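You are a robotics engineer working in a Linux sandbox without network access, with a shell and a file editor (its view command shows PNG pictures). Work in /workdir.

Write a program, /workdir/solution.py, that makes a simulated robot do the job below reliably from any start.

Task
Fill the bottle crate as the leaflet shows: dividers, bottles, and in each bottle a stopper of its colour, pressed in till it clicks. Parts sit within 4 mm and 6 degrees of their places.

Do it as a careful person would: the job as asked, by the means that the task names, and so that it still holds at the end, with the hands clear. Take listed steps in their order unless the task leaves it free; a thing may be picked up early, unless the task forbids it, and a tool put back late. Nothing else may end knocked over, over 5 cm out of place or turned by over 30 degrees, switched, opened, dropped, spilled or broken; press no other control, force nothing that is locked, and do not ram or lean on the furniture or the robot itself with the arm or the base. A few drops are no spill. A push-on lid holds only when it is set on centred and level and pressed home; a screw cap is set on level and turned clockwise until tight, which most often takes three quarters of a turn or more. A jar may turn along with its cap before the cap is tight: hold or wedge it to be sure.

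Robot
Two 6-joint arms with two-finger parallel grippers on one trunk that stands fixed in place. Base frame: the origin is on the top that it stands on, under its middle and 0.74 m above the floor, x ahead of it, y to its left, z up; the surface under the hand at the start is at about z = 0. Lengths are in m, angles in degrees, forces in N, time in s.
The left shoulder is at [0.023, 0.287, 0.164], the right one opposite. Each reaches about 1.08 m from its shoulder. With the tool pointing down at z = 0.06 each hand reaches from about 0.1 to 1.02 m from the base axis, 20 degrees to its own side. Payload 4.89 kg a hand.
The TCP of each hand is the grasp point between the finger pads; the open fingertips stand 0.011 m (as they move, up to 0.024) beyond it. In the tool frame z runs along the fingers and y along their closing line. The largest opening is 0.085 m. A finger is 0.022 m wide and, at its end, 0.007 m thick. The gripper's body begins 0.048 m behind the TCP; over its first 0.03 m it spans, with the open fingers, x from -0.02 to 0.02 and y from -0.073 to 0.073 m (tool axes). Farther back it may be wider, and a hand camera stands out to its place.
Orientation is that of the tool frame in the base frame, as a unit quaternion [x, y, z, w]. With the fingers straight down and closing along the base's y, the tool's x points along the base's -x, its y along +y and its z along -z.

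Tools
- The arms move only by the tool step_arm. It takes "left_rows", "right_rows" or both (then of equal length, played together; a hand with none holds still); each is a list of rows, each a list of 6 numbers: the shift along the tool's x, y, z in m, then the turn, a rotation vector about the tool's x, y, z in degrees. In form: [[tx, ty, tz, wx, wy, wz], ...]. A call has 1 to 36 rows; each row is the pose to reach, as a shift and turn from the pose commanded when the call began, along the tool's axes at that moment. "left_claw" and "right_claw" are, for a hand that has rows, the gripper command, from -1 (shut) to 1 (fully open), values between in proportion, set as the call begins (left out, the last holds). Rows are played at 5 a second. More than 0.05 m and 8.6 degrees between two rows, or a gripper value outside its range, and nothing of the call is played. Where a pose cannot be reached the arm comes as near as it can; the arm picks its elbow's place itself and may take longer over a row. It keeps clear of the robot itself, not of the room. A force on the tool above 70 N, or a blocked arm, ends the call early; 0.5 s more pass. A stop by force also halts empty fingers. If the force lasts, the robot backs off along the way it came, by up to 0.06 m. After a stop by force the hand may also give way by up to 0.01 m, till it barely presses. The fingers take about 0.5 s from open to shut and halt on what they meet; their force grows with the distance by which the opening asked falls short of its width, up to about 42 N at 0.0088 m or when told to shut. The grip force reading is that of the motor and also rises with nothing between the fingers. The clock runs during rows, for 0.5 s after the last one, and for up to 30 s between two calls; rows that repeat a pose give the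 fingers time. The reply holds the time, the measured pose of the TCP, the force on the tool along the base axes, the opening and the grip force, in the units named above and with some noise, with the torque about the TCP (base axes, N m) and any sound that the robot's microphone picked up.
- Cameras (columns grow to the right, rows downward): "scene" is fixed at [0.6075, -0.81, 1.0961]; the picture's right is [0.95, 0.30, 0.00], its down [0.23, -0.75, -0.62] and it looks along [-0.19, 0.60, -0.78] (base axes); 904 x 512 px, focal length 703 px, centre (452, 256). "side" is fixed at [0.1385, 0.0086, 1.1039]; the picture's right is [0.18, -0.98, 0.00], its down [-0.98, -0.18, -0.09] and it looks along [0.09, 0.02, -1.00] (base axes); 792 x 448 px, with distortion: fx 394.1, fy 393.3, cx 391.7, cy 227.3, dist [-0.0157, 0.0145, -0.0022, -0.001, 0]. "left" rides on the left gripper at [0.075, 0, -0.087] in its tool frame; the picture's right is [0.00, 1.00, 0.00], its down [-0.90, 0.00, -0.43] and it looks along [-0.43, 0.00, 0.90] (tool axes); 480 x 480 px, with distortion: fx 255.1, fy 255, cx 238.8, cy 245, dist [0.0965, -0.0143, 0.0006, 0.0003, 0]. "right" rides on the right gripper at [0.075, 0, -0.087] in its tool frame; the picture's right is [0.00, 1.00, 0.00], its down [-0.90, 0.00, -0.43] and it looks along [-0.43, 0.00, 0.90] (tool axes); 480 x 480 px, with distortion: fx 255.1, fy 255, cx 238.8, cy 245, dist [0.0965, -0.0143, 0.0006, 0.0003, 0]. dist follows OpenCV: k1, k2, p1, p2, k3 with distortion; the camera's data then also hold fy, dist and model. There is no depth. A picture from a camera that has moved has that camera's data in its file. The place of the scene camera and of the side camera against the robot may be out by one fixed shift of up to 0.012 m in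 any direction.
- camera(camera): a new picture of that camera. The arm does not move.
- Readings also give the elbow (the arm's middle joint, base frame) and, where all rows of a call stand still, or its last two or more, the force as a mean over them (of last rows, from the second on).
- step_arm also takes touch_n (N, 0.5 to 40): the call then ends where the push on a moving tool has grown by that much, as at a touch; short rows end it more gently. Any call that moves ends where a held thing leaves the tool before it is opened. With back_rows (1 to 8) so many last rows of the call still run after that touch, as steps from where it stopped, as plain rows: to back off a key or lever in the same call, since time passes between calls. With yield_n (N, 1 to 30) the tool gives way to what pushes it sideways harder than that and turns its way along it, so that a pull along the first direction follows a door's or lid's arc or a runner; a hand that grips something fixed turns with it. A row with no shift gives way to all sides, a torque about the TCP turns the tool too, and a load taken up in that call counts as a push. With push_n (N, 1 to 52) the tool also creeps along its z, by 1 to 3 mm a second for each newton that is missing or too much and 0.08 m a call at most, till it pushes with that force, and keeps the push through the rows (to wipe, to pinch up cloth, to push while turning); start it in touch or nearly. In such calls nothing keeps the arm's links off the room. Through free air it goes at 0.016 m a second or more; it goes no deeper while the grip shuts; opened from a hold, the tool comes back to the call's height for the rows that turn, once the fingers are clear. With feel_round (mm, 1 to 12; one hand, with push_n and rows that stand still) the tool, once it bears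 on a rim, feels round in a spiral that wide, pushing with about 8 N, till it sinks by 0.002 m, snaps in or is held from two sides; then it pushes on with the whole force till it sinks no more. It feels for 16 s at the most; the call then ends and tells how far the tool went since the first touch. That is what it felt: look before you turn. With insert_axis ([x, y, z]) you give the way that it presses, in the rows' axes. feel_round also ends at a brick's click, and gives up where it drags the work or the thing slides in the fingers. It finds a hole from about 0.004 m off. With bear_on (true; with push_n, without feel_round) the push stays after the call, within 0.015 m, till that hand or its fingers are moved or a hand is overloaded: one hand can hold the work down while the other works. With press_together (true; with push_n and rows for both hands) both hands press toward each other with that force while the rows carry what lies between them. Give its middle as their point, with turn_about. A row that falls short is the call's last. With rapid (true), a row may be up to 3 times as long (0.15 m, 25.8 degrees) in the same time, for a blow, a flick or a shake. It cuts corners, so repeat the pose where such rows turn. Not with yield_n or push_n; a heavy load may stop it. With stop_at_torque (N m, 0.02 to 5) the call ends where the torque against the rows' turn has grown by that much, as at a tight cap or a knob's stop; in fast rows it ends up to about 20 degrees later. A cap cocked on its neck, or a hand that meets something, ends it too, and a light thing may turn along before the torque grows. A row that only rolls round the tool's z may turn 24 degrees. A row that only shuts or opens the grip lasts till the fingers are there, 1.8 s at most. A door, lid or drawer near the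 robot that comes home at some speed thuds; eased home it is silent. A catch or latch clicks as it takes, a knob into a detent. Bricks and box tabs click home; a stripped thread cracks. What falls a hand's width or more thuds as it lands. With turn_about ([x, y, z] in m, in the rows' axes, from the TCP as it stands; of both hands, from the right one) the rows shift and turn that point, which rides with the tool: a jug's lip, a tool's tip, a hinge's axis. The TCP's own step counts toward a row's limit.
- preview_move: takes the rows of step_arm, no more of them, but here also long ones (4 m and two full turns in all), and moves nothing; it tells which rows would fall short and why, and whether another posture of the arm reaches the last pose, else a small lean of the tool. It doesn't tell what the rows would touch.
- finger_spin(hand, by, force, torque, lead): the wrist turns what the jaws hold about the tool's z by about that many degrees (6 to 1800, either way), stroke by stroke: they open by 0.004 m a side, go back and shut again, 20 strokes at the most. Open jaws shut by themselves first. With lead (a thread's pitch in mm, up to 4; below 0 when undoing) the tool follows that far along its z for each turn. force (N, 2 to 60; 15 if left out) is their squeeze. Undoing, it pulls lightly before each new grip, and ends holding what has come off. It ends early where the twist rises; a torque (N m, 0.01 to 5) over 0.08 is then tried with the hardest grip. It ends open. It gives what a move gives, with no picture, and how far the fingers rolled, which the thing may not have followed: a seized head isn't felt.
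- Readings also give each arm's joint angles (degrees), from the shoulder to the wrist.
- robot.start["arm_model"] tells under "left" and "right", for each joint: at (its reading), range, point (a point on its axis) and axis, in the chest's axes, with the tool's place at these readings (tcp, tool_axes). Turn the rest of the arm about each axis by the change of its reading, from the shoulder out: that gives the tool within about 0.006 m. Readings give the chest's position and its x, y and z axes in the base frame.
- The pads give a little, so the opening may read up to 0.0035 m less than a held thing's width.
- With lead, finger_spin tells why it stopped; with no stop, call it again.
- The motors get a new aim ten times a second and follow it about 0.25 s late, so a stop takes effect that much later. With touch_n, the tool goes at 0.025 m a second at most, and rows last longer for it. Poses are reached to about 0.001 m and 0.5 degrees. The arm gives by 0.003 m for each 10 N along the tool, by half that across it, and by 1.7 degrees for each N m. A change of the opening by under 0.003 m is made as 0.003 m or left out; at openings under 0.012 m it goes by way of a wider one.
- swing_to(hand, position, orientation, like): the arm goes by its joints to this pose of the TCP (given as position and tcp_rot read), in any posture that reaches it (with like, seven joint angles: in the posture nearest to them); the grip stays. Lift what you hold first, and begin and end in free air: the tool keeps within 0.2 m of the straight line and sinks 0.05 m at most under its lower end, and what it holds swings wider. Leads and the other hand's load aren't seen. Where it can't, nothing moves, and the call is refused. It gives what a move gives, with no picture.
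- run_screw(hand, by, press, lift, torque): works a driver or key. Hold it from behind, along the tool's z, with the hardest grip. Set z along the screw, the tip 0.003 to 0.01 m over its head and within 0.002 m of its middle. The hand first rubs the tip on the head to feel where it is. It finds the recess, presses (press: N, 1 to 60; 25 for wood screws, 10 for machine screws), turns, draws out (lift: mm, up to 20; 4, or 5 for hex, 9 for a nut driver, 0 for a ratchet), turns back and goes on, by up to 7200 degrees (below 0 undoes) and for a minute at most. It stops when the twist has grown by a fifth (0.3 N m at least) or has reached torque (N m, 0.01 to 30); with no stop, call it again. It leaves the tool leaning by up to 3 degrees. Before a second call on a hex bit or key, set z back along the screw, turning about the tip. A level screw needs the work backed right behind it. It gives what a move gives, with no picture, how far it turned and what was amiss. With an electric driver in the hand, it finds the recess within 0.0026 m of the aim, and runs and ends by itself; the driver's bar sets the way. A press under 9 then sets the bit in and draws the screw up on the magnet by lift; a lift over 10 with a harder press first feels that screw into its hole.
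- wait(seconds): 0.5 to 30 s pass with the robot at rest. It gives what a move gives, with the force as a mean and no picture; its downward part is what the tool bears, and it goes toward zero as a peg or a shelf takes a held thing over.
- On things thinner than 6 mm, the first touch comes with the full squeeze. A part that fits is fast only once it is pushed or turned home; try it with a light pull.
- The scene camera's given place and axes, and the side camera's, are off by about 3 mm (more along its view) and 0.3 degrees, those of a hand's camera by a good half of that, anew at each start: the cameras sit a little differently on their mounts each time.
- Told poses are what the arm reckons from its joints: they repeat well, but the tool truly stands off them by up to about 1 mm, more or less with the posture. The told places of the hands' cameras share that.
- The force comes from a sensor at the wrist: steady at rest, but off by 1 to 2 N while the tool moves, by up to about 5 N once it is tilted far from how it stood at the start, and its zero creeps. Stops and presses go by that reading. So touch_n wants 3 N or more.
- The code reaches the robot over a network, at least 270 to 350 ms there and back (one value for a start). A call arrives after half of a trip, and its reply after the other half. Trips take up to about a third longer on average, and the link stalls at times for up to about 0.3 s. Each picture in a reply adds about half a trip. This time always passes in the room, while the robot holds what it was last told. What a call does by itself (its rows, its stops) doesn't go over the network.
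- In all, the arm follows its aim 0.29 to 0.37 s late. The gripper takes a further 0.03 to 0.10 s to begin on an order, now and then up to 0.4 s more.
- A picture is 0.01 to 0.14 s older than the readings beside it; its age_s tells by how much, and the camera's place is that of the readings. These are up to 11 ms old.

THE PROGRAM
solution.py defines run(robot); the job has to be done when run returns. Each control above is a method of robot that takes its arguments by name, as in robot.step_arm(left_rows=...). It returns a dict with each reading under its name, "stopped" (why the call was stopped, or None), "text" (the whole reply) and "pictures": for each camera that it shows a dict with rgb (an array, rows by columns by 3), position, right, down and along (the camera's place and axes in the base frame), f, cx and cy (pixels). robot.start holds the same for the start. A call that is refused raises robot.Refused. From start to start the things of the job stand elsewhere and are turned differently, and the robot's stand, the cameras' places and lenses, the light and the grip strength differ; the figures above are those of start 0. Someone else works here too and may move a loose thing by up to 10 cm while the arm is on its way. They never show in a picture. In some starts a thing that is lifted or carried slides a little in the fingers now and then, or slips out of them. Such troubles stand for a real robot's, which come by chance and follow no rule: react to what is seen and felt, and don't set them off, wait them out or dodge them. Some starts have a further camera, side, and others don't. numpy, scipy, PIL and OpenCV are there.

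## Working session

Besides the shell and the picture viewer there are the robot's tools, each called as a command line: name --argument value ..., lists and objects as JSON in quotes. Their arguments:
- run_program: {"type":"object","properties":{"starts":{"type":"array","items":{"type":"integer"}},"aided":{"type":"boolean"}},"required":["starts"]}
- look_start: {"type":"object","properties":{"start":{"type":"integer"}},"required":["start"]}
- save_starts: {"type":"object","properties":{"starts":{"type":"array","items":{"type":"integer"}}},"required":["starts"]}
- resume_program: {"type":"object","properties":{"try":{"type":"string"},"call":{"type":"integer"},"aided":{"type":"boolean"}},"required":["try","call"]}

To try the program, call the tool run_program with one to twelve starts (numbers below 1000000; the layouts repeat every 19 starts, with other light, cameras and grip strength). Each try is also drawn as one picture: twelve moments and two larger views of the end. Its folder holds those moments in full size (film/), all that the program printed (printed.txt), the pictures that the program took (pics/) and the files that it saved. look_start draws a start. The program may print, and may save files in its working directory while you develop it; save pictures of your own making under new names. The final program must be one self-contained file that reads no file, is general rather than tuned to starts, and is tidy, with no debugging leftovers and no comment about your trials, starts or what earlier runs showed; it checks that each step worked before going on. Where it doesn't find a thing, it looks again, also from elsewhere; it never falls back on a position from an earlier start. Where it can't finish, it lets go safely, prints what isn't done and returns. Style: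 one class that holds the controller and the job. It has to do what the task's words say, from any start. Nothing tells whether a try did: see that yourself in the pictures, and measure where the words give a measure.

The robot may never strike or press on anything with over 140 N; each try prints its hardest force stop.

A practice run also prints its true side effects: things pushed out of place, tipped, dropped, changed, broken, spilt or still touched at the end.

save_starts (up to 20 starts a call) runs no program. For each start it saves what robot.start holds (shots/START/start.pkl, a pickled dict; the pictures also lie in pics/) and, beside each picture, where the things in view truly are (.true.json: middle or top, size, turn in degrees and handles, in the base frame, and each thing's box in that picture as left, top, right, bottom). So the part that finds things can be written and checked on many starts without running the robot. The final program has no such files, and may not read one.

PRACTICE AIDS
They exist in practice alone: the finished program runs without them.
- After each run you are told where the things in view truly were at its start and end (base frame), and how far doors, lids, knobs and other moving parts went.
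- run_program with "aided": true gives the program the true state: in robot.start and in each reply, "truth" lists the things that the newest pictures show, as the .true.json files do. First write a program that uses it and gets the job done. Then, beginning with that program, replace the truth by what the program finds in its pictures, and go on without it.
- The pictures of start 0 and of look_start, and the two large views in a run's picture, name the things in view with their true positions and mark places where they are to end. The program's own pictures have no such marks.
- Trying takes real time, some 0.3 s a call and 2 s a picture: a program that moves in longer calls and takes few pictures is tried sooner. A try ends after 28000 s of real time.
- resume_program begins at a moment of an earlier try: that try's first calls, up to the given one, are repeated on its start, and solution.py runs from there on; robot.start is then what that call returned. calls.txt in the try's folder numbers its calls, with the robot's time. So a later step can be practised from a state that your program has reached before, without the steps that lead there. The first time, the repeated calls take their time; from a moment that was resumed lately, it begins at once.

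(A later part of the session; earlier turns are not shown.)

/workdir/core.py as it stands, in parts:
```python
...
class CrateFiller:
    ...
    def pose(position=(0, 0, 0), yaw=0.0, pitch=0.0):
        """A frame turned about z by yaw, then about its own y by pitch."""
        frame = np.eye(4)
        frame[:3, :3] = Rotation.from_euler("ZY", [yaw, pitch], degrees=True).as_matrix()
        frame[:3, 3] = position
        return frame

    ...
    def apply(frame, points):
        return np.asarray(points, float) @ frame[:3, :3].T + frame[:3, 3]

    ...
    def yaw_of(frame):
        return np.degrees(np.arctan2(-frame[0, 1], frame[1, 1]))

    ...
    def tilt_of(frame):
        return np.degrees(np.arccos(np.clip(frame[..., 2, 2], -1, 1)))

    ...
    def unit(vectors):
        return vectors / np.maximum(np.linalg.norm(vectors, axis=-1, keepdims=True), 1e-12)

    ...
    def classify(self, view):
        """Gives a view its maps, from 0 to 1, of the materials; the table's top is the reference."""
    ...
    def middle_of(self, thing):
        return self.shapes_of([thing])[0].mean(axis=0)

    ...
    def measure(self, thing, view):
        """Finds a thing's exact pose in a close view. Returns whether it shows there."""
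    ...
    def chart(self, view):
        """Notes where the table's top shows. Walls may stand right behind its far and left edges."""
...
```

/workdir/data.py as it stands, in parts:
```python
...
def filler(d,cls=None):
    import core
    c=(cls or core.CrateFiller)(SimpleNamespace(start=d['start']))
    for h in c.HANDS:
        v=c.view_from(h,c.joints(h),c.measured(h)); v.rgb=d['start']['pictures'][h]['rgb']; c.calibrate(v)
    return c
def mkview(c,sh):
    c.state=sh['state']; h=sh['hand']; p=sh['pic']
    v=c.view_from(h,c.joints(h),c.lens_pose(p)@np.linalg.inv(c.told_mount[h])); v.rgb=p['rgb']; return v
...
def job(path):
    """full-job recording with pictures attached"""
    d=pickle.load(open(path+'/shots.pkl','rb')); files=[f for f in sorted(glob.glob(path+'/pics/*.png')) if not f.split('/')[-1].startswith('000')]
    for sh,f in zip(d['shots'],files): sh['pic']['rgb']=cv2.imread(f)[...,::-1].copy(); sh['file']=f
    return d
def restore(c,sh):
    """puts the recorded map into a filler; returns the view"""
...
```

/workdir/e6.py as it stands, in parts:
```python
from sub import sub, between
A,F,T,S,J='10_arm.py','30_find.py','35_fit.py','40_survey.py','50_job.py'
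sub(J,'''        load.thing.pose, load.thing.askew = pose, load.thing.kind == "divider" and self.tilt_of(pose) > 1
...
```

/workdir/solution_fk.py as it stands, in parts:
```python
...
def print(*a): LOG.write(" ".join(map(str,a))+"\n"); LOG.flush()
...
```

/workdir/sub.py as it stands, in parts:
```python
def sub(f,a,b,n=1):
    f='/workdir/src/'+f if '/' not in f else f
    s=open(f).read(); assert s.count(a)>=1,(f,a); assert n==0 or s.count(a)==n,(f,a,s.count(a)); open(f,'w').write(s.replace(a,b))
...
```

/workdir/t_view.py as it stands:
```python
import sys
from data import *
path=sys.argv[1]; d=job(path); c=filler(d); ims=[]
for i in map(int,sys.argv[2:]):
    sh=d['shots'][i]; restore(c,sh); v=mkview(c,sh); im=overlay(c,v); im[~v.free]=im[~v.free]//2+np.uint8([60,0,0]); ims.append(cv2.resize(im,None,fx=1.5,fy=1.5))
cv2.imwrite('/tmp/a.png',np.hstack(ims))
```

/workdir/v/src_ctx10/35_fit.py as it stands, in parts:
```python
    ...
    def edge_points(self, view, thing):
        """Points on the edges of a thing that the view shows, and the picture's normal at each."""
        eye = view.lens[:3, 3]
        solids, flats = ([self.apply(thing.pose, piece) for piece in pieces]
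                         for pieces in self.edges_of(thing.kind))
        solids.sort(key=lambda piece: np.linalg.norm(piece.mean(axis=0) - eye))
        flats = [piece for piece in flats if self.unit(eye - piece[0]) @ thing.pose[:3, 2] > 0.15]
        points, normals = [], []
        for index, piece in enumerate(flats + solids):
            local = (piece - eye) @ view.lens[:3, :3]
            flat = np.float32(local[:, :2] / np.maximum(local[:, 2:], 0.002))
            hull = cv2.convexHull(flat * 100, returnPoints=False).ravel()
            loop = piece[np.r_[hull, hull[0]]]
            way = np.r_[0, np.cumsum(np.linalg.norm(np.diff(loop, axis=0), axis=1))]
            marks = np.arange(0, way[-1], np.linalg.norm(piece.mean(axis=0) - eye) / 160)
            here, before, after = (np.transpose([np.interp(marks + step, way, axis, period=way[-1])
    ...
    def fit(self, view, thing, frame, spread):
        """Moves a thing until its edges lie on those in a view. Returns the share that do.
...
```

View /tmp/a.png

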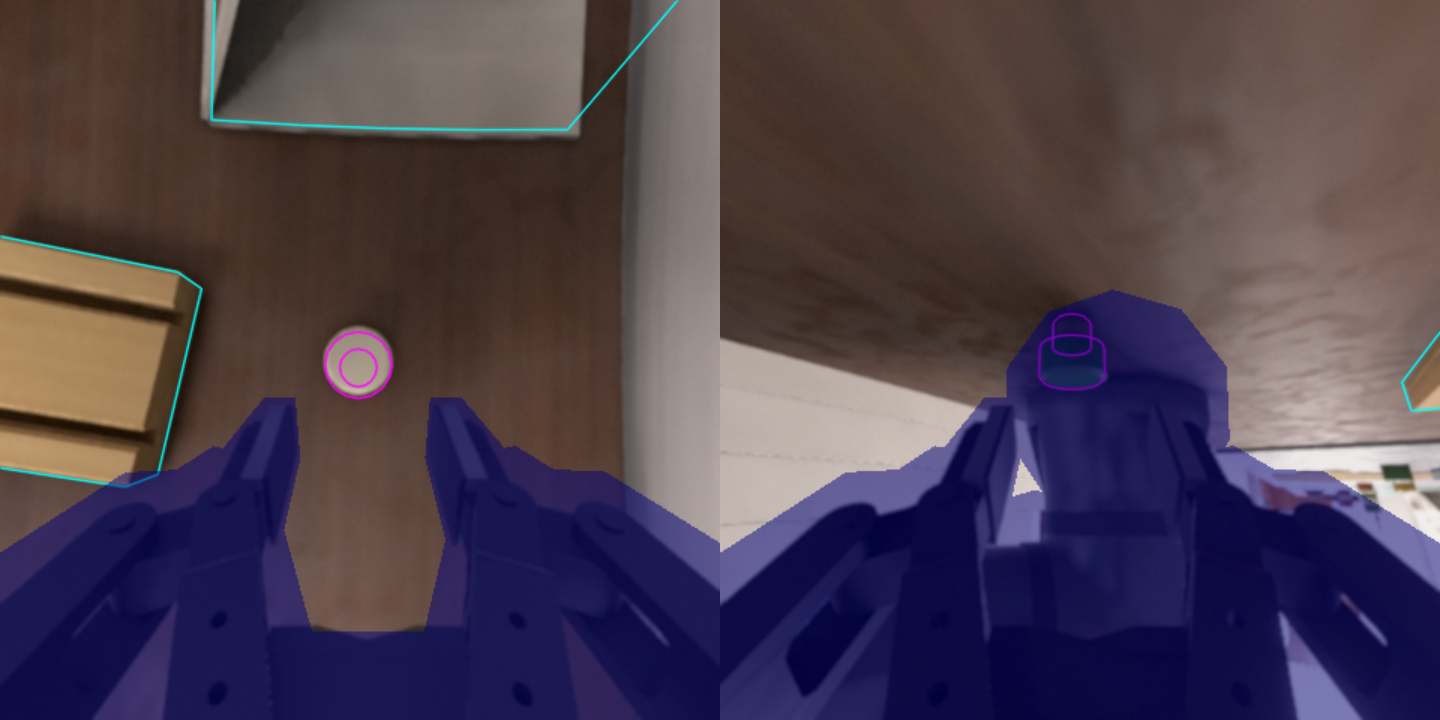

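```bash
cd /workdir && export OMP_NUM_THREADS=1 && cat > t_meas.py <<'EOF'
import sys
from data import *
out=[]
for path in sys.argv[1:]:
    d=job(path); c=filler(d)
    for i,sh in enumerate(d['shots']):
        if not sh['tag'].startswith('stopper') or not ({'pick','insert','release'}&set(sh['caller'][-2:])): continue
        restore(c,sh); v=mkview(c,sh)
        T=[t for t in sh['truth'] if t['name'].endswith('stopper')]
        for x in c.things: x.packed=sh['flags'][x.serial][2]
        S=[x for x in c.things if x.kind=='stopper']; x=min(S,key=lambda x:np.linalg.norm(x.pose[:3,3]-v.tool[:3,3]))
        if sh['held']: x.pose=v.tool@sh['held'][1]
        facing=c.unit(v.lens[:3,3]-c.apply(x.pose,(0,0,0.03)))@x.pose[:3,2]
        if facing<0.85 or not T: continue
        sp=np.array([0.004,0.004,0,0,0,12]) if not sh['held'] else np.array([0.0008,0.001,0.003,0.4,2,0.4])
        s=c.fit(v,x,c.pose(c.middle_of(x),c.yaw_of(v.tool)),sp); m=c.apply(x.pose,(0,0,0.015)); e=min((m-t['centre'] for t in T),key=np.linalg.norm)
        print(path[5:],i,sh['caller'][-2],x.colour,'facing %.2f share %.2f'%(facing,s),(e*1e3).round(1))
EOF
./mk real; python3 t_meas.py runs/039_start5[456] runs/030_start50 > /tmp/old.txt
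python3 - <<'EOF'
from sub import *
sub('35_fit.py','''        flats = [piece for piece in flats if self.unit(eye - piece[0]) @ thing.pose[:3, 2] > 0.15]
''','''        steepest = 0.95 if thing.kind == "stopper" else np.inf
        flats = [piece for piece in flats
                 if 0.15 < self.unit(eye - piece.mean(axis=0)) @ thing.pose[:3, 2] < steepest]
''')
EOF
./mk real; python3 t_meas.py runs/039_start5[456] runs/030_start50 > /tmp/new.txt; paste /tmp/old.txt <(cut -d' ' -f7- /tmp/new.txt)
```

```text
039_start54 32 pick cream facing 1.00 share 0.43 [ 3.3 -1.   0. ]	share 0.90 [1.9 0.1 0. ]
039_start54 33 pick cream facing 1.00 share 0.72 [-1.3 -1.2  0. ]	share 0.98 [-0.8 -0.2  0. ]
039_start54 34 insert cream facing 0.99 share 0.89 [-2.2 -1.8  3.8]	share 0.96 [-1.  -1.   0.5]
039_start54 35 release cream facing 1.00 share 0.66 [-1.2 -1.5 -2. ]	share 0.83 [-0.8 -0.9 -2. ]
039_start54 36 pick cream facing 0.93 share 0.66 [0.7 1.  0. ]	share 0.66 [0.7 1.  0. ]
039_start54 37 insert cream facing 0.98 share 0.87 [0.3 0.6 3.1]	share 0.81 [-2.2  0.5 -6.3]
039_start54 38 release cream facing 1.00 share 0.51 [ 0.2 -1.4  0. ]	share 0.81 [0.2 0.1 0. ]
039_start54 39 pick red facing 0.98 share 0.54 [ 0.5 -1.8  0. ]	share 0.93 [ 0.9 -0.7  0. ]
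039_start54 40 insert red facing 0.93 share 0.89 [0.9 0.8 2.1]	share 0.89 [0.9 0.8 2.1]
039_start54 41 release red facing 0.98 share 0.49 [-0.  -1.4 -2. ]	share 0.92 [ 0.8 -0.4 -2. ]
039_start54 48 pick green facing 1.00 share 0.63 [3.  0.7 0. ]	share 0.92 [1.7 0.2 0. ]
039_start54 49 insert green facing 1.00 share 0.93 [ 2.3  1.5 10.6]	share 0.94 [1.5 0.8 1.3]
039_start54 50 release green facing 1.00 share 0.47 [ 2.  -1.3 -2. ]	share 0.91 [ 1.5  0.4 -2. ]
039_start55 32 pick cream facing 1.00 share 0.05 [ 54.3 -26.7  -0. ]	share 0.07 [ 51.6 -26.4  -0. ]
039_start55 33 pick cream facing 1.00 share 0.50 [ 0.4  0.1 -0. ]	share 0.96 [ 0.6  0.4 -0. ]
039_start55 34 insert cream facing 1.00 share 0.86 [-0.5 -0.7  3.3]	share 0.92 [-0.  -0.1 -6.3]
039_start55 35 release cream facing 1.00 share 0.61 [-1.3 -0.3 -2. ]	share 0.85 [ 0.   0.5 -2. ]
039_start55 41 pick red facing 0.98 share 0.55 [-1.7 -0.1  0. ]	share 0.95 [-1.3  1.1  0. ]
039_start55 42 insert red facing 0.93 share 0.87 [-1.3 -0.6  0.4]	share 0.87 [-1.3 -0.6  0.4]
039_start55 43 release red facing 0.98 share 0.56 [-1.4 -2.  -2. ]	share 0.96 [-1.8 -0.9 -2. ]
039_start55 51 pick green facing 1.00 share 0.67 [-0.2 -0.1 -0. ]	share 0.97 [-0.5  0.8 -0. ]
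039_start55 52 insert green facing 0.99 share 0.94 [-0.5 -0.4  8.4]	share 0.97 [-0.9  0.5 -1.2]
039_start55 53 release green facing 1.00 share 0.67 [-1.3 -0.3 -2. ]	share 0.96 [-1.2  0.8 -2. ]
039_start56 32 pick cream facing 1.00 share 0.42 [ 1.2 -2.4 -0. ]	share 0.91 [ 1.1 -0.6 -0. ]
039_start56 33 pick cream facing 1.00 share 0.40 [ 0.9 -2.9 -0. ]	share 0.93 [ 1.4 -1.1 -0. ]
039_start56 34 pick cream facing 1.00 share 0.64 [ 1.2 -0.8  0. ]	share 0.96 [1.9 0.8 0. ]
039_start56 35 insert cream facing 0.99 share 0.95 [0.3 1.8 9.9]	share 0.97 [0.7 1.1 0.3]
039_start56 36 release cream facing 1.00 share 0.55 [-0.9  1.4 -2. ]	share 0.87 [ 0.5  1.1 -2. ]
039_start56 38 pick cream facing 0.94 share 0.63 [1.4 0.2 0. ]	share 0.63 [1.4 0.2 0. ]
039_start56 39 insert cream facing 0.98 share 0.79 [-0.4 -0.2  2.4]	share 0.91 [-0.4 -0.1 -0.6]
039_start56 40 release cream facing 1.00 share 0.51 [ 2.2 -0.3  0. ]	share 0.65 [-0.1 -0.9  0. ]
039_start56 41 pick red facing 0.98 share 0.76 [ 1.4 -0.2  0. ]	share 0.97 [1.3 0.2 0. ]
039_start56 42 insert red facing 0.93 share 0.93 [0.7 0.2 1.1]	share 0.93 [0.7 0.2 1.1]
039_start56 43 release red facing 0.98 share 0.55 [ 0.2 -0.7 -2. ]	share 0.91 [ 1.   0.3 -2. ]
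039_start56 53 pick green facing 1.00 share 0.58 [-1.1  0.4  0. ]	share 0.97 [ 0.1 -0.2  0. ]
039_start56 54 insert green facing 0.99 share 0.91 [-1.6 -0.1 10. ]	share 0.97 [-0.4 -0.2  0.5]
039_start56 55 release green facing 0.97 share 0.79 [ 1.2 -0.1  0. ]	share 0.95 [ 0.4 -0.1  0. ]
030_start50 41 pick cream facing 0.90 share 0.74 [-2.6 -0.5  0. ]	share 0.74 [-2.6 -0.5  0. ]
030_start50 43 release cream facing 0.90 share 0.77 [-2.9  0.  -2. ]	share 0.77 [-2.9  0.  -2. ]
030_start50 44 pick cream facing 0.90 share 0.76 [-1.4 -1.   0. ]	share 0.76 [-1.4 -1.   0. ]
030_start50 46 release cream facing 0.89 share 0.74 [-0.1 -0.  -2. ]	share 0.74 [-0.1 -0.  -2. ]
030_start50 47 pick red facing 0.90 share 0.89 [ 0.2 -1.3  0. ]	share 0.89 [ 0.2 -1.3  0. ]
030_start50 49 release red facing 0.90 share 0.77 [ 0.6 -2.2 -2. ]	share 0.77 [ 0.6 -2.2 -2. ]
030_start50 50 pick red facing 0.90 share 0.90 [ 1.1 -2.4  0. ]	share 0.90 [ 1.1 -2.4  0. ]
030_start50 52 release red facing 0.90 share 0.82 [ 1.7 -2.2 -2. ]	share 0.82 [ 1.7 -2.2 -2. ]
030_start50 53 pick green facing 0.90 share 0.82 [ 0.7 -0.5  0. ]	share 0.82 [ 0.7 -0.5  0. ]
030_start50 55 release green facing 0.90 share 0.70 [ 0.4  0.7 -2. ]	share 0.70 [ 0.4  0.7 -2. ]
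```

```bash
cd /workdir && export OMP_NUM_THREADS=1 && ls -d runs/0[12]* | sed 's/_start.*//' | uniq -c | tr '\n' ' '; cat > t_meas2.py <<'EOF'
import sys,core,functools
from data import *
class NoRing(core.CrateFiller):
    @classmethod
    def edges_of(cls,kind):
        e=super().edges_of(kind); return (e[0],[]) if kind=='stopper' else e
R=[]
for path in sys.argv[2:]:
    d=job(path); c=filler(d,NoRing if sys.argv[1]=='C' else None)
    for sh in d['shots'][:4]:
        v=mkview(c,sh); c.classify(v); c.chart(v)
    for i,sh in enumerate(d['shots']):
        if not sh['tag'].startswith('stopper') or sh['caller'][-2]!='pick' or not sh['truth']: continue
        restore(c,sh); v=mkview(c,sh); c.classify(v); c.chart(v)
        T=[t for t in sh['truth'] if t['name'].endswith('stopper')]
        S=[x for x in c.things if x.kind=='stopper']; x=min(S,key=lambda x:np.linalg.norm(x.pose[:3,3]-v.tool[:3,3]))
        if not T: continue
        t=min(T,key=lambda t:np.linalg.norm(c.middle_of(x)-t['centre']))
        if np.linalg.norm(c.middle_of(x)-t['centre'])>0.015: continue
        sh_=[]; f=c.fit; c.fit=lambda *a:(sh_.append(f(*a)),sh_[-1])[1]; ok=c.measure(x,v); del c.fit
        e=(c.apply(x.pose,(0,0,0.015))-t['centre'])*1e3; s=sorted(sh_)[::-1]
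        R.append((t['tilt'],ok,abs(c.tilt_of(x.pose)-t['tilt'])<12,s[0],s[0]-s[1],np.linalg.norm(e[:2])))
        if not(ok and R[-1][2]): print('BAD',path,i,x.colour,ok,round(c.tilt_of(x.pose)),t['tilt'],np.round(s[:3],2))
R=np.array(R,float)
for name,m in (('upright',R[:,0]<10),('other',R[:,0]>=10)): print(sys.argv[1],name,m.sum(),'ok',R[m,1].mean().round(2),'right',R[m,2].mean().round(2),'share',np.percentile(R[m,3],[0,10,50]).round(2),'lead',np.percentile(R[m,4],[0,10,50]).round(2),'err',np.percentile(R[m,5],[50,90,100]).round(1))
EOF
RUNS=$(ls -d runs/02[5678]_* runs/030_* runs/039_*); (timeout 560 python3 t_meas2.py B $RUNS > /tmp/B.txt 2>&1 &  timeout 560 python3 t_meas2.py C $RUNS > /tmp/C.txt 2>&1; wait); cat /tmp/B.txt /tmp/C.txt
```

```text
      4 runs/010       4 runs/011       6 runs/012       2 runs/013       6 runs/014       4 runs/015       8 runs/016       6 runs/017       8 runs/018       1 runs/019       1 runs/020       1 runs/021       1 runs/022      10 runs/023       1 runs/024       2 runs/025       2 runs/026      10 runs/027       4 runs/028       3 runs/029 BAD runs/027_start31 46 green False 0 0 [0 0 0]
BAD runs/030_start50 56 green False 0 0 [0 0 0]
BAD runs/039_start56 44 red True 62 0 [0.79 0.76 0.75]
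BAD runs/039_start56 47 green False 0 0 [0 0 0]
BAD runs/039_start56 48 green False 0 0 [0 0 0]
B upright 178 ok 0.98 right 0.99 share [0.   0.7  0.82] lead [0.   0.09 0.2 ] err [ 1.1  2.  12. ]
B other 34 ok 1.0 right 1.0 share [0.71 0.76 0.82] lead [0.   0.01 0.12] err [0.9 2.  3.4]
BAD runs/027_start31 46 green False 0 0 [0 0 0]
BAD runs/028_start39 42 red True 62 0 [0.88 0.87 0.81]
BAD runs/030_start48 44 green True 62 0 [0.85 0.83 0.82]
BAD runs/030_start50 56 green False 0 0 [0 0 0]
BAD runs/039_start54 42 red True 62 0 [0.89 0.88 0.86]
BAD runs/039_start56 44 red True 62 0 [0.82 0.82 0.78]
BAD runs/039_start56 47 green False 0 0 [0 0 0]
BAD runs/039_start56 48 green False 0 0 [0 0 0]
C upright 178 ok 0.98 right 0.98 share [0.   0.85 0.94] lead [0.   0.02 0.18] err [ 1.1  2.  11.2]
C other 34 ok 1.0 right 1.0 share [0.75 0.76 0.84] lead [0.   0.03 0.14] err [0.9 2.1 3.4]
```

```bash
cd /workdir && export OMP_NUM_THREADS=1 && python3 t_view.py runs/030_start50 56 && cp /tmp/a.png /tmp/b.png && python3 t_view.py runs/027_start31 46 && python3 -c "
import cv2,numpy as np
cv2.imwrite('/tmp/a.png',np.hstack([cv2.imread('/tmp/b.png'),cv2.imread('/tmp/a.png')]))"; sed -n 40,97p src/20_view.py; grep -n "\.free" src/[1-5]*.py | cut -c1-140
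```

```text
        shapes += [self.apply(tool, shape) for shape in self.gripper_shapes(self.opening(hand))]
        view.free = ~self.paint(view, shapes)
        return view

    @classmethod
    def gripper_shapes(cls, opening):
        """The gripper as its own camera sees it: convex pieces in the tool frame."""
        tip, half = cls.fingertip(opening), opening / 2
        shapes = [list(itertools.product((-0.02, 0.03), (-0.045, 0.045), (-0.075, -0.066))),
                  list(itertools.product((-0.015, 0.015), (-0.03, 0.03), (-0.066, -0.052)))]
        for s in (-1, 1):
            pieces = ((0.012, [(half - 0.0008, tip - 0.001), (half + 0.009, tip - 0.001),
                               (half + 0.016, tip - 0.04), (half - 0.0008, tip - 0.04)]),
                      (0.021, [(half - 0.001, tip - 0.042), (half + 0.011, tip - 0.038),
                               (half + 0.016, tip - 0.046), (0.024, -0.062), (0.005, -0.062)]),
                      (0.015, [(half + 0.008, tip - 0.038), (half + 0.031, tip - 0.039),
                               (0.08, -0.07), (0.024, -0.07)]))
            shapes += [[(x, s * y, z) for x in (-depth, depth) for y, z in outline]
                       for depth, outline in pieces]
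        return shapes

    @staticmethod
    def unit(vectors):
        return vectors / np.maximum(np.linalg.norm(vectors, axis=-1, keepdims=True), 1e-12)

    @staticmethod
    def project(view, points):
        """Column and row of points in a view."""
        optics = view.optics
        local = (np.asarray(points, float) - view.lens[:3, 3]) @ view.lens[:3, :3]
        depth = np.maximum(local[..., 2], 0.002)
        x, y = local[..., 0] / depth, local[..., 1] / depth
        k1, k2, p1, p2, k3 = optics.get("dist", np.zeros(5))
        r2 = np.minimum(x * x + y * y, 2.5)
        gain = 1 + r2 * (k1 + r2 * (k2 + r2 * k3))
        xy = np.clip(x * y, -2.5, 2.5)
        u = x * gain + 2 * p1 * xy + p2 * (r2 + 2 * np.minimum(x * x, 2.5))
        v = y * gain + 2 * p2 * xy + p1 * (r2 + 2 * np.minimum(y * y, 2.5))
        return np.stack([optics["f"] * u + optics["cx"],
                         optics.get("fy", optics["f"]) * v + optics["cy"]], axis=-1)

    @staticmethod
    def fill(canvas, pixels, value):
        corners = np.int32(np.round(np.clip(pixels, -3000, 3000) * 16))
        cv2.fillConvexPoly(canvas, cv2.convexHull(corners), value, shift=4)

    def paint(self, view, shapes):
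        """The pixels that convex shapes, each given by its corners, cover."""
        canvas = np.zeros(view.optics["rgb"].shape[:2], np.uint8)
        for shape in shapes:
            if np.max((shape - view.lens[:3, 3]) @ view.lens[:3, 2]) > 0:
                self.fill(canvas, self.project(view, shape), 1)
        return canvas.astype(bool)

    @staticmethod
    def sample(image, pixels):
        """Values of an image at a grid of pixels; zero outside of it."""
        return cv2.remap(np.float32(image), np.float32(np.clip(pixels, -9, 9999)), None, cv2.INTER_LINEAR)
src/20_view.py:41:        view.free = ~self.paint(view, shapes)
src/25_colour.py:15:            table = view.free & (np.abs(hue - tone[0]) < width) & (np.abs(depth - tone[1]) < 1.5 * width)
src/30_find.py:73:        covered = view.free & cv2.dilate(covered, np.ones((3, 3))).astype(bool)
src/30_find.py:74:        open_view = view.free & view.over_table & ~covered
src/30_find.py:81:            own = view.maps[material] * (view.free & (claimed == 0))
src/30_find.py:92:        eye, size = view.lens[:3, 3], np.array(view.free.shape[::-1])
src/30_find.py:204:        tried = np.zeros(view.free.shape, np.uint8)
src/30_find.py:275:                pixel = np.clip(self.project(best[0][1].view, self.middle_of(thing)), 0, len(view.free) - 1)
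src/35_fit.py:44:            hidden = ~view.free
src/35_fit.py:127:        bare = SimpleNamespace(**{**vars(view), "free": np.ones_like(view.free)})
src/40_survey.py:52:        shown = self.sample(view.free & ~self.paint(view, tall), self.project(view, self.cells))
src/40_survey.py:60:        shown = self.sample(view.free, pixels) * near
```

View /tmp/a.png

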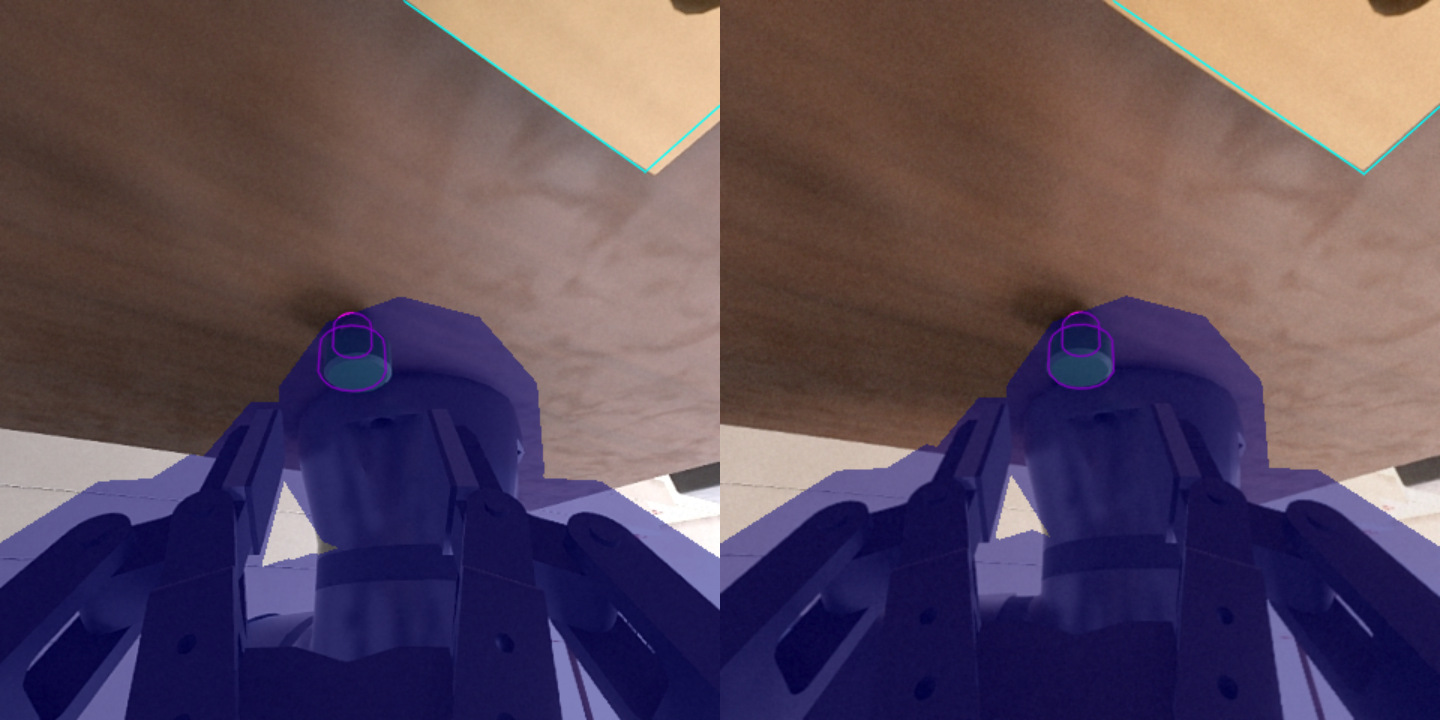

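```bash
cd /workdir && cat src/20_view.py && cat src/35_fit.py
```

```text
    # ------------------------------------------------------------------ cameras

    @classmethod
    def lens_pose(cls, picture):
        frame = cls.pose(picture["position"])
        axes = np.array([picture["right"], picture["down"], picture["along"]]).T
        frame[:3, :3] = Rotation.from_matrix(axes).as_matrix()
        return frame

    @staticmethod
    def rays_of(optics):
        """For each pixel its line of sight, in the camera's frame."""
        height, width = optics["rgb"].shape[:2]
        pixels = np.float64(np.dstack(np.meshgrid(range(width), range(height)))).reshape(-1, 1, 2)
        matrix = np.array([[optics["f"], 0, optics["cx"]],
                           [0, optics.get("fy", optics["f"]), optics["cy"]], [0, 0, 1]])
        flat = cv2.undistortPoints(pixels, matrix, np.array(optics.get("dist", np.zeros(5))))
        return np.dstack([flat.reshape(height, width, 2), np.ones((height, width))])

    def view_from(self, hand, joints, tool):
        """What a hand's camera covers from a posture; free marks the pixels clear of the robot."""
        optics = self.robot.start["pictures"][hand]
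        view = SimpleNamespace(hand=hand, tool=tool, lens=tool @ self.mount[hand], optics=optics)
        second = self.other(hand)
        links = self.arm_spheres(hand, joints, 0)[0][0, :-4]
        far = self.arm_spheres(second, self.joints(second), self.opening(second))
        mast = [(*self.apply(frame, np.multiply(half, (x, 0, z))), radius + half[1])
                for frame, half, radius in self.fixed_solids()[:3]
                for x in np.linspace(-1, 1, int(half[0] / 0.02) + 1)
                for z in np.linspace(-1, 1, int(half[2] / 0.015) + 1)]
        spheres = np.r_[links, far[0][0], far[1][0, :4], mast, [(*f, 0.085) for f in self.foot.values()]]
        turns = np.linspace(0, 2 * np.pi, 10, endpoint=False)[:, None, None]
        sight = spheres[:, :3] - view.lens[:3, 3]
        first = self.unit(np.cross(sight, view.lens[:3, 0]))
        rims = spheres[:, :3] + 1.15 * spheres[:, 3:] * (
            np.cos(turns) * first + np.sin(turns) * self.unit(np.cross(sight, first)))
        ahead = sight @ view.lens[:3, 2] > 0.3 * np.linalg.norm(sight, axis=1)
        shapes = list(rims.transpose(1, 0, 2)[ahead])
        shapes += [self.apply(tool, shape) for shape in self.gripper_shapes(self.opening(hand))]
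        view.free = ~self.paint(view, shapes)
        return view

    @classmethod
    def gripper_shapes(cls, opening):
        """The gripper as its own camera sees it: convex pieces in the tool frame."""
        tip, half = cls.fingertip(opening), opening / 2
        shapes = [list(itertools.product((-0.02, 0.03), (-0.045, 0.045), (-0.075, -0.066))),
                  list(itertools.product((-0.015, 0.015), (-0.03, 0.03), (-0.066, -0.052)))]
        for s in (-1, 1):
            pieces = ((0.012, [(half - 0.0008, tip - 0.001), (half + 0.009, tip - 0.001),
                               (half + 0.016, tip - 0.04), (half - 0.0008, tip - 0.04)]),
                      (0.021, [(half - 0.001, tip - 0.042), (half + 0.011, tip - 0.038),
                               (half + 0.016, tip - 0.046), (0.024, -0.062), (0.005, -0.062)]),
                      (0.015, [(half + 0.008, tip - 0.038), (half + 0.031, tip - 0.039),
                               (0.08, -0.07), (0.024, -0.07)]))
            shapes += [[(x, s * y, z) for x in (-depth, depth) for y, z in outline]
                       for depth, outline in pieces]
        return shapes

    @staticmethod
    def unit(vectors):
        return vectors / np.maximum(np.linalg.norm(vectors, axis=-1, keepdims=True), 1e-12)

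    @staticmethod
    def project(view, points):
        """Column and row of points in a view."""
        optics = view.optics
        local = (np.asarray(points, float) - view.lens[:3, 3]) @ view.lens[:3, :3]
        depth = np.maximum(local[..., 2], 0.002)
        x, y = local[..., 0] / depth, local[..., 1] / depth
        k1, k2, p1, p2, k3 = optics.get("dist", np.zeros(5))
        r2 = np.minimum(x * x + y * y, 2.5)
        gain = 1 + r2 * (k1 + r2 * (k2 + r2 * k3))
        xy = np.clip(x * y, -2.5, 2.5)
        u = x * gain + 2 * p1 * xy + p2 * (r2 + 2 * np.minimum(x * x, 2.5))
        v = y * gain + 2 * p2 * xy + p1 * (r2 + 2 * np.minimum(y * y, 2.5))
        return np.stack([optics["f"] * u + optics["cx"],
                         optics.get("fy", optics["f"]) * v + optics["cy"]], axis=-1)

    @staticmethod
    def fill(canvas, pixels, value):
        corners = np.int32(np.round(np.clip(pixels, -3000, 3000) * 16))
        cv2.fillConvexPoly(canvas, cv2.convexHull(corners), value, shift=4)

    def paint(self, view, shapes):
        """The pixels that convex shapes, each given by its corners, cover."""
        canvas = np.zeros(view.optics["rgb"].shape[:2], np.uint8)
        for shape in shapes:
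            if np.max((shape - view.lens[:3, 3]) @ view.lens[:3, 2]) > 0:
                self.fill(canvas, self.project(view, shape), 1)
        return canvas.astype(bool)

    @staticmethod
    def sample(image, pixels):
        """Values of an image at a grid of pixels; zero outside of it."""
        return cv2.remap(np.float32(image), np.float32(np.clip(pixels, -9, 9999)), None, cv2.INTER_LINEAR)

    # ------------------------------------------------------------------ measuring things by their edges

    @classmethod
    @functools.cache
    def edges_of(cls, kind):
        """Convex pieces whose outlines show as edges: the solid ones, and flat ones that face up."""
        if kind == "bottle":
            rings = cls.BOTTLE_NECK[-1:], cls.BOTTLE_MOUTH, cls.BOTTLE_BODY[-1:]
            return ([cls.lathe(cls.BOTTLE_BODY), cls.lathe(cls.BOTTLE_NECK[1:])],
                    [cls.lathe(ring) for ring in rings])
        if kind == "stopper":
            return ([cls.lathe(cls.STOPPER_HEAD), cls.lathe(cls.STOPPER_SHANK)],
                    [cls.lathe(cls.STOPPER_HEAD[-1:])])
        if kind == "pads":
            return [], [np.array([(-z, side * y, 0.011) for y in cls.PAD_Y for z in cls.PAD_Z])
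                        for side in (-1, 1)]
        size = getattr(cls, kind.upper())
        tops = [size, size - (2 * cls.CRATE_WALL, 2 * cls.CRATE_WALL, 0)]
        return [cls.box(size)], [cls.box(top, low=1) for top in tops[:1 + (kind == "crate")]]

    def edge_points(self, view, thing):
        """Points on the edges of a thing that the view shows, and the picture's normal at each."""
        eye = view.lens[:3, 3]
        solids, flats = ([self.apply(thing.pose, piece) for piece in pieces]
                         for pieces in self.edges_of(thing.kind))
        solids.sort(key=lambda piece: np.linalg.norm(piece.mean(axis=0) - eye))
        steepest = 0.95 if thing.kind == "stopper" else np.inf
        flats = [piece for piece in flats
                 if 0.15 < self.unit(eye - piece.mean(axis=0)) @ thing.pose[:3, 2] < steepest]
        points, normals = [], []
        for index, piece in enumerate(flats + solids):
            local = (piece - eye) @ view.lens[:3, :3]
            flat = np.float32(local[:, :2] / np.maximum(local[:, 2:], 0.002))
            hull = cv2.convexHull(flat * 100, returnPoints=False).ravel()
            loop = piece[np.r_[hull, hull[0]]]
            way = np.r_[0, np.cumsum(np.linalg.norm(np.diff(loop, axis=0), axis=1))]
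            marks = np.arange(0, way[-1], np.linalg.norm(piece.mean(axis=0) - eye) / 160)
            here, before, after = (np.transpose([np.interp(marks + step, way, axis, period=way[-1])
                                                 for axis in loop.T]) for step in (0, -0.0008, 0.0008))
            pixels = self.project(view, here)
            first = self.unit(pixels - self.project(view, before))
            second = self.unit(self.project(view, after) - pixels)
            hidden = ~view.free
            if index >= len(flats):
                hidden = hidden | self.paint(view, flats[:1] + solids[:index - len(flats)])
            clear = cv2.erode(np.uint8(~hidden), np.ones((5, 5)), borderValue=0)
            shown = (self.sample(clear, pixels[None])[0] > 0.99) & (np.sum(first * second, 1) > 0.9)
            points.append(here[shown])
            normals.append(self.unit(first + second)[shown] @ [[0, -1], [1, 0]])
        points, normals = np.concatenate(points), np.concatenate(normals)
        sight = eye - points
        shares = np.linspace(0, 0.8, 40)[:, None, None]
        shown = self.room_at(points + shares * sight, [thing]).min(axis=0) > 0.001
        return points[shown], normals[shown]

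    def edge_strength(self, view, pixels, normals, offsets):
        """How fast the colour changes across each edge point, at each offset along its normal."""
        grid = pixels[:, None] + offsets[:, None] * normals[:, None]
        along = normals[:, None, ::-1] * (1, -1)
        image = cv2.GaussianBlur(np.float32(view.rgb), (0, 0), 0.7)
        colours = np.mean([self.sample(image, grid + step * along) for step in (-1, 0, 1)], axis=0)
        change = np.gradient(colours, offsets, axis=1)
        change -= 0.6 * change.mean(axis=2, keepdims=True)
        return np.linalg.norm(change, axis=2) / (10 + np.sqrt(colours.mean(axis=(1, 2))))[:, None]

    def fit(self, view, thing, frame, spread):
        """Moves a thing until its edges lie on those in a view. Returns the share that do.

        spread: how far it may be off, as shifts along and turns about the axes of frame.
        """
        def pose_at(steps):
            return self.displaced(frame, steps * spread) @ relative

        relative, steps, share = np.linalg.solve(frame, thing.pose), np.zeros(6), 0
        offsets = np.arange(-20, 20.1, 0.25)
        for search in (True, False, False):
            points, normals = self.edge_points(view, thing)
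            if len(points) < 20:
                return 0
            pixels, own = self.project(view, points), self.apply(np.linalg.inv(thing.pose), points)
            slopes = np.transpose([np.sum((self.project(view, self.apply(pose_at(steps + nudge), own))
                                           - pixels) * normals, axis=1) for nudge in np.eye(6) / 50]) * 50
            weights = np.sum(slopes * np.linalg.solve(slopes.T @ slopes + np.eye(6), slopes.T).T, axis=1)
            weights = np.sqrt(weights / weights.mean())
            strength = self.edge_strength(view, pixels, normals, offsets)
            change = self.best_change(strength, offsets, slopes, weights) if search else np.zeros(6)
            for width in (1.2, 0.8, 0.8) if search else (0.8, 0.6, 0.6):
                gaps, firmness = self.nearest_edges(strength, offsets, slopes @ change)
                trust = weights * firmness / (1 + (gaps / width) ** 2) ** 2
                change += np.linalg.solve(slopes.T * trust @ slopes + np.eye(6),
                                          slopes.T @ (trust * gaps) - steps - change)
            steps += change
            thing.pose = pose_at(steps)
            share = np.average(firmness * np.exp(-gaps ** 2 / 2), weights=weights)
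        return share

    @staticmethod
    def nearest_edges(strength, offsets, expected):
        """For each point the way to the nearest clear edge, and from 0 to 1 how clear that is."""
        left, middle, right = strength[:, :-2], strength[:, 1:-1], strength[:, 2:]
        apart = offsets[1:-1] - expected[:, None]
        firmness = middle ** 2 / (middle ** 2 + 0.12 ** 2) * ((middle > left) & (middle >= right))
        pick = np.arange(len(expected)), np.argmax(firmness * np.exp(-apart ** 2 / 4), axis=1)
        fine = (right - left)[pick] / np.maximum((4 * middle - 2 * left - 2 * right)[pick], 1e-6)
        return apart[pick] + np.clip(fine, -0.5, 0.5) * (offsets[1] - offsets[0]), firmness[pick]

    def best_change(self, strength, offsets, slopes, weights):
        """The change of pose, in spreads, that puts the most points on edges: a narrowing search."""
        sharp = strength - ndimage.uniform_filter1d(strength, 33, axis=1) / 2
        worth = sharp / (np.abs(sharp) + 0.2) * weights[:, None] / len(weights)
        best = np.zeros((1, 6))
        for blur, scatter in zip((6, 5, 4, 3, 2, 2, 1), 0.62 ** np.arange(7)):
            smooth = ndimage.gaussian_filter1d(worth, blur, axis=1)
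            tries = np.resize(best, (1500, 6))
            fresh = self.random.normal(size=tries.shape) * scatter
            tries = np.r_[best, tries + fresh * (self.random.uniform(size=tries.shape) < 0.7)]
            columns = np.int32(np.clip((tries @ slopes.T - offsets[0]) * 4 + 0.5, 0, len(offsets) - 1))
            scores = smooth[np.arange(len(smooth)), columns].sum(axis=1) - 0.004 * np.sum(tries ** 2, 1)
            best = tries[np.argsort(-scores)[:25]]
        return best[0]

    def calibrate(self, view):
        """Finds how a camera truly sits on its hand, from the pads of the open fingers."""
        placed = view.tool @ self.pose(pitch=90)
        pads = SimpleNamespace(kind="pads", pose=placed)
        bare = SimpleNamespace(**{**vars(view), "free": np.ones_like(view.free)})
        share = self.fit(bare, pads, view.tool, (0.003, 0.002, 0.003, 0, 0, 0.2))
        if share > self.mount_trust[view.hand]:
            self.mount_trust[view.hand] = share
            lens = placed @ np.linalg.solve(pads.pose, view.lens)
            self.mount[view.hand] = np.linalg.solve(view.tool, lens)
            vars(view).update(vars(self.view_from(view.hand, self.joints(view.hand), view.tool)))

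    def rests_near(self, view, thing):
        """The ways in which a part may rest on a level top with its middle on the same line of sight."""
        eye, middle = view.lens[:3, 3], self.middle_of(thing)
        own = self.apply(np.linalg.inv(thing.pose), middle)
        rests = self.resting_poses(thing.kind, self.ground_under(middle) * (middle[2] > 0.027))
        if thing.kind == "stopper":
            poses = [self.pose(yaw=self.yaw_of(thing.pose) + yaw) @ rest for rest in rests
                     for yaw in (range(0, 360, 30) if 1 < self.tilt_of(rest) < 179 else [0])]
        else:
            turns = self.turns_of(thing.kind, 3)
            poses = np.concatenate([self.pose(yaw=yaw) @ rest @ turns
                                    for rest in rests for yaw in range(0, 360, 2)])
            poses = [poses[np.argmax(np.sum(poses[:, :3, :3] * thing.pose[:3, :3], axis=(1, 2)))]]
        for pose in poses:
            at = self.apply(pose, own)
            pose[:2, 3] += (eye + (middle - eye) * (at[2] - eye[2]) / (middle[2] - eye[2]) - at)[:2]
        return poses

    def measure(self, thing, view):
        """Finds a thing's exact pose in a close view. Returns whether it shows there."""
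        if thing not in self.things:
            return False
        before, loose_stopper = thing.pose, thing.kind == "stopper" and not thing.packed
        rise = 0.0015 * (thing.kind == "crate" or thing.packed and thing.kind != "bottle")
        level = np.array([0.004, 0.004, rise, 0, 0, 12 if loose_stopper else 3])
        starts = [(pose, level) for pose in (self.rests_near(view, thing) if loose_stopper or thing.askew
                                             else [before])]
        if thing.askew:
            starts.append((before, np.repeat([0.003, 2.5], 3)))
        shares, poses = [], []
        for start, spread in starts:
            thing.pose = start
            shares.append(self.fit(view, thing, self.pose(self.middle_of(thing)), spread))
            poses.append(self.raised(thing.pose, (start[2, 3] - thing.pose[2, 3]) * (spread is level)))
        best = 0
        if len(starts) > 1:
            clues = [self.clues(view, thing)] + [clue for _, clue in thing.clues]
            support = self.support(thing, np.array(poses), clues)
            if thing.askew and np.linalg.norm(self.offset(poses[0], poses[-1])[3:]) < 15:
                support[-1] = support[0]
            freedom = np.array([spread is not level for _, spread in starts])
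            best = np.argmax(shares + 0.6 * support / max(support.max(), 1) - 0.08 * freedom)
        thing.measured = shares[best] > (0.65 if thing.kind == "divider" else 0.48)
        thing.pose, thing.misses = (poses[best], 0) if thing.measured else (before, thing.misses)
        self.follow_crate()
        return thing.measured

    def measure_load(self, hand, view):
        """Finds how the held part sits in the fingers: it may have slid down and turned in them.

        The further a guess is from how the part was taken, the better it has to fit.
        """
        load, best = self.held[hand], 0.5
        pivot = self.pose(self.apply(view.tool, (0, 0, 0.012)), self.yaw_of(view.tool))
        across, turn = (0.0008, 2) if load.thing.kind == "stopper" else (0.002, 4)
        firm, loose = (across, 0.001, 0.0012, 0.4, 0.5, 0.4), (across, 0.001, 0.003, 0.4, turn, 0.4)
        taken = view.tool @ load.grip
        guesses = (0, firm, 0), (0, loose, 0.04), (0.009, loose, 0.1), (0.018, loose, 0.1)
        for slide, spread, handicap in guesses:
            load.thing.pose = self.raised(taken, -slide)
            share = self.fit(view, load.thing, pivot, spread) - handicap
            risen = (load.thing.pose @ np.linalg.solve(taken, pivot) - pivot)[2, 3]
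            if share > best and risen < 0.0025:
                best, load.grip = share, np.linalg.solve(view.tool, load.thing.pose)
        load.thing.pose = view.tool @ load.grip
```

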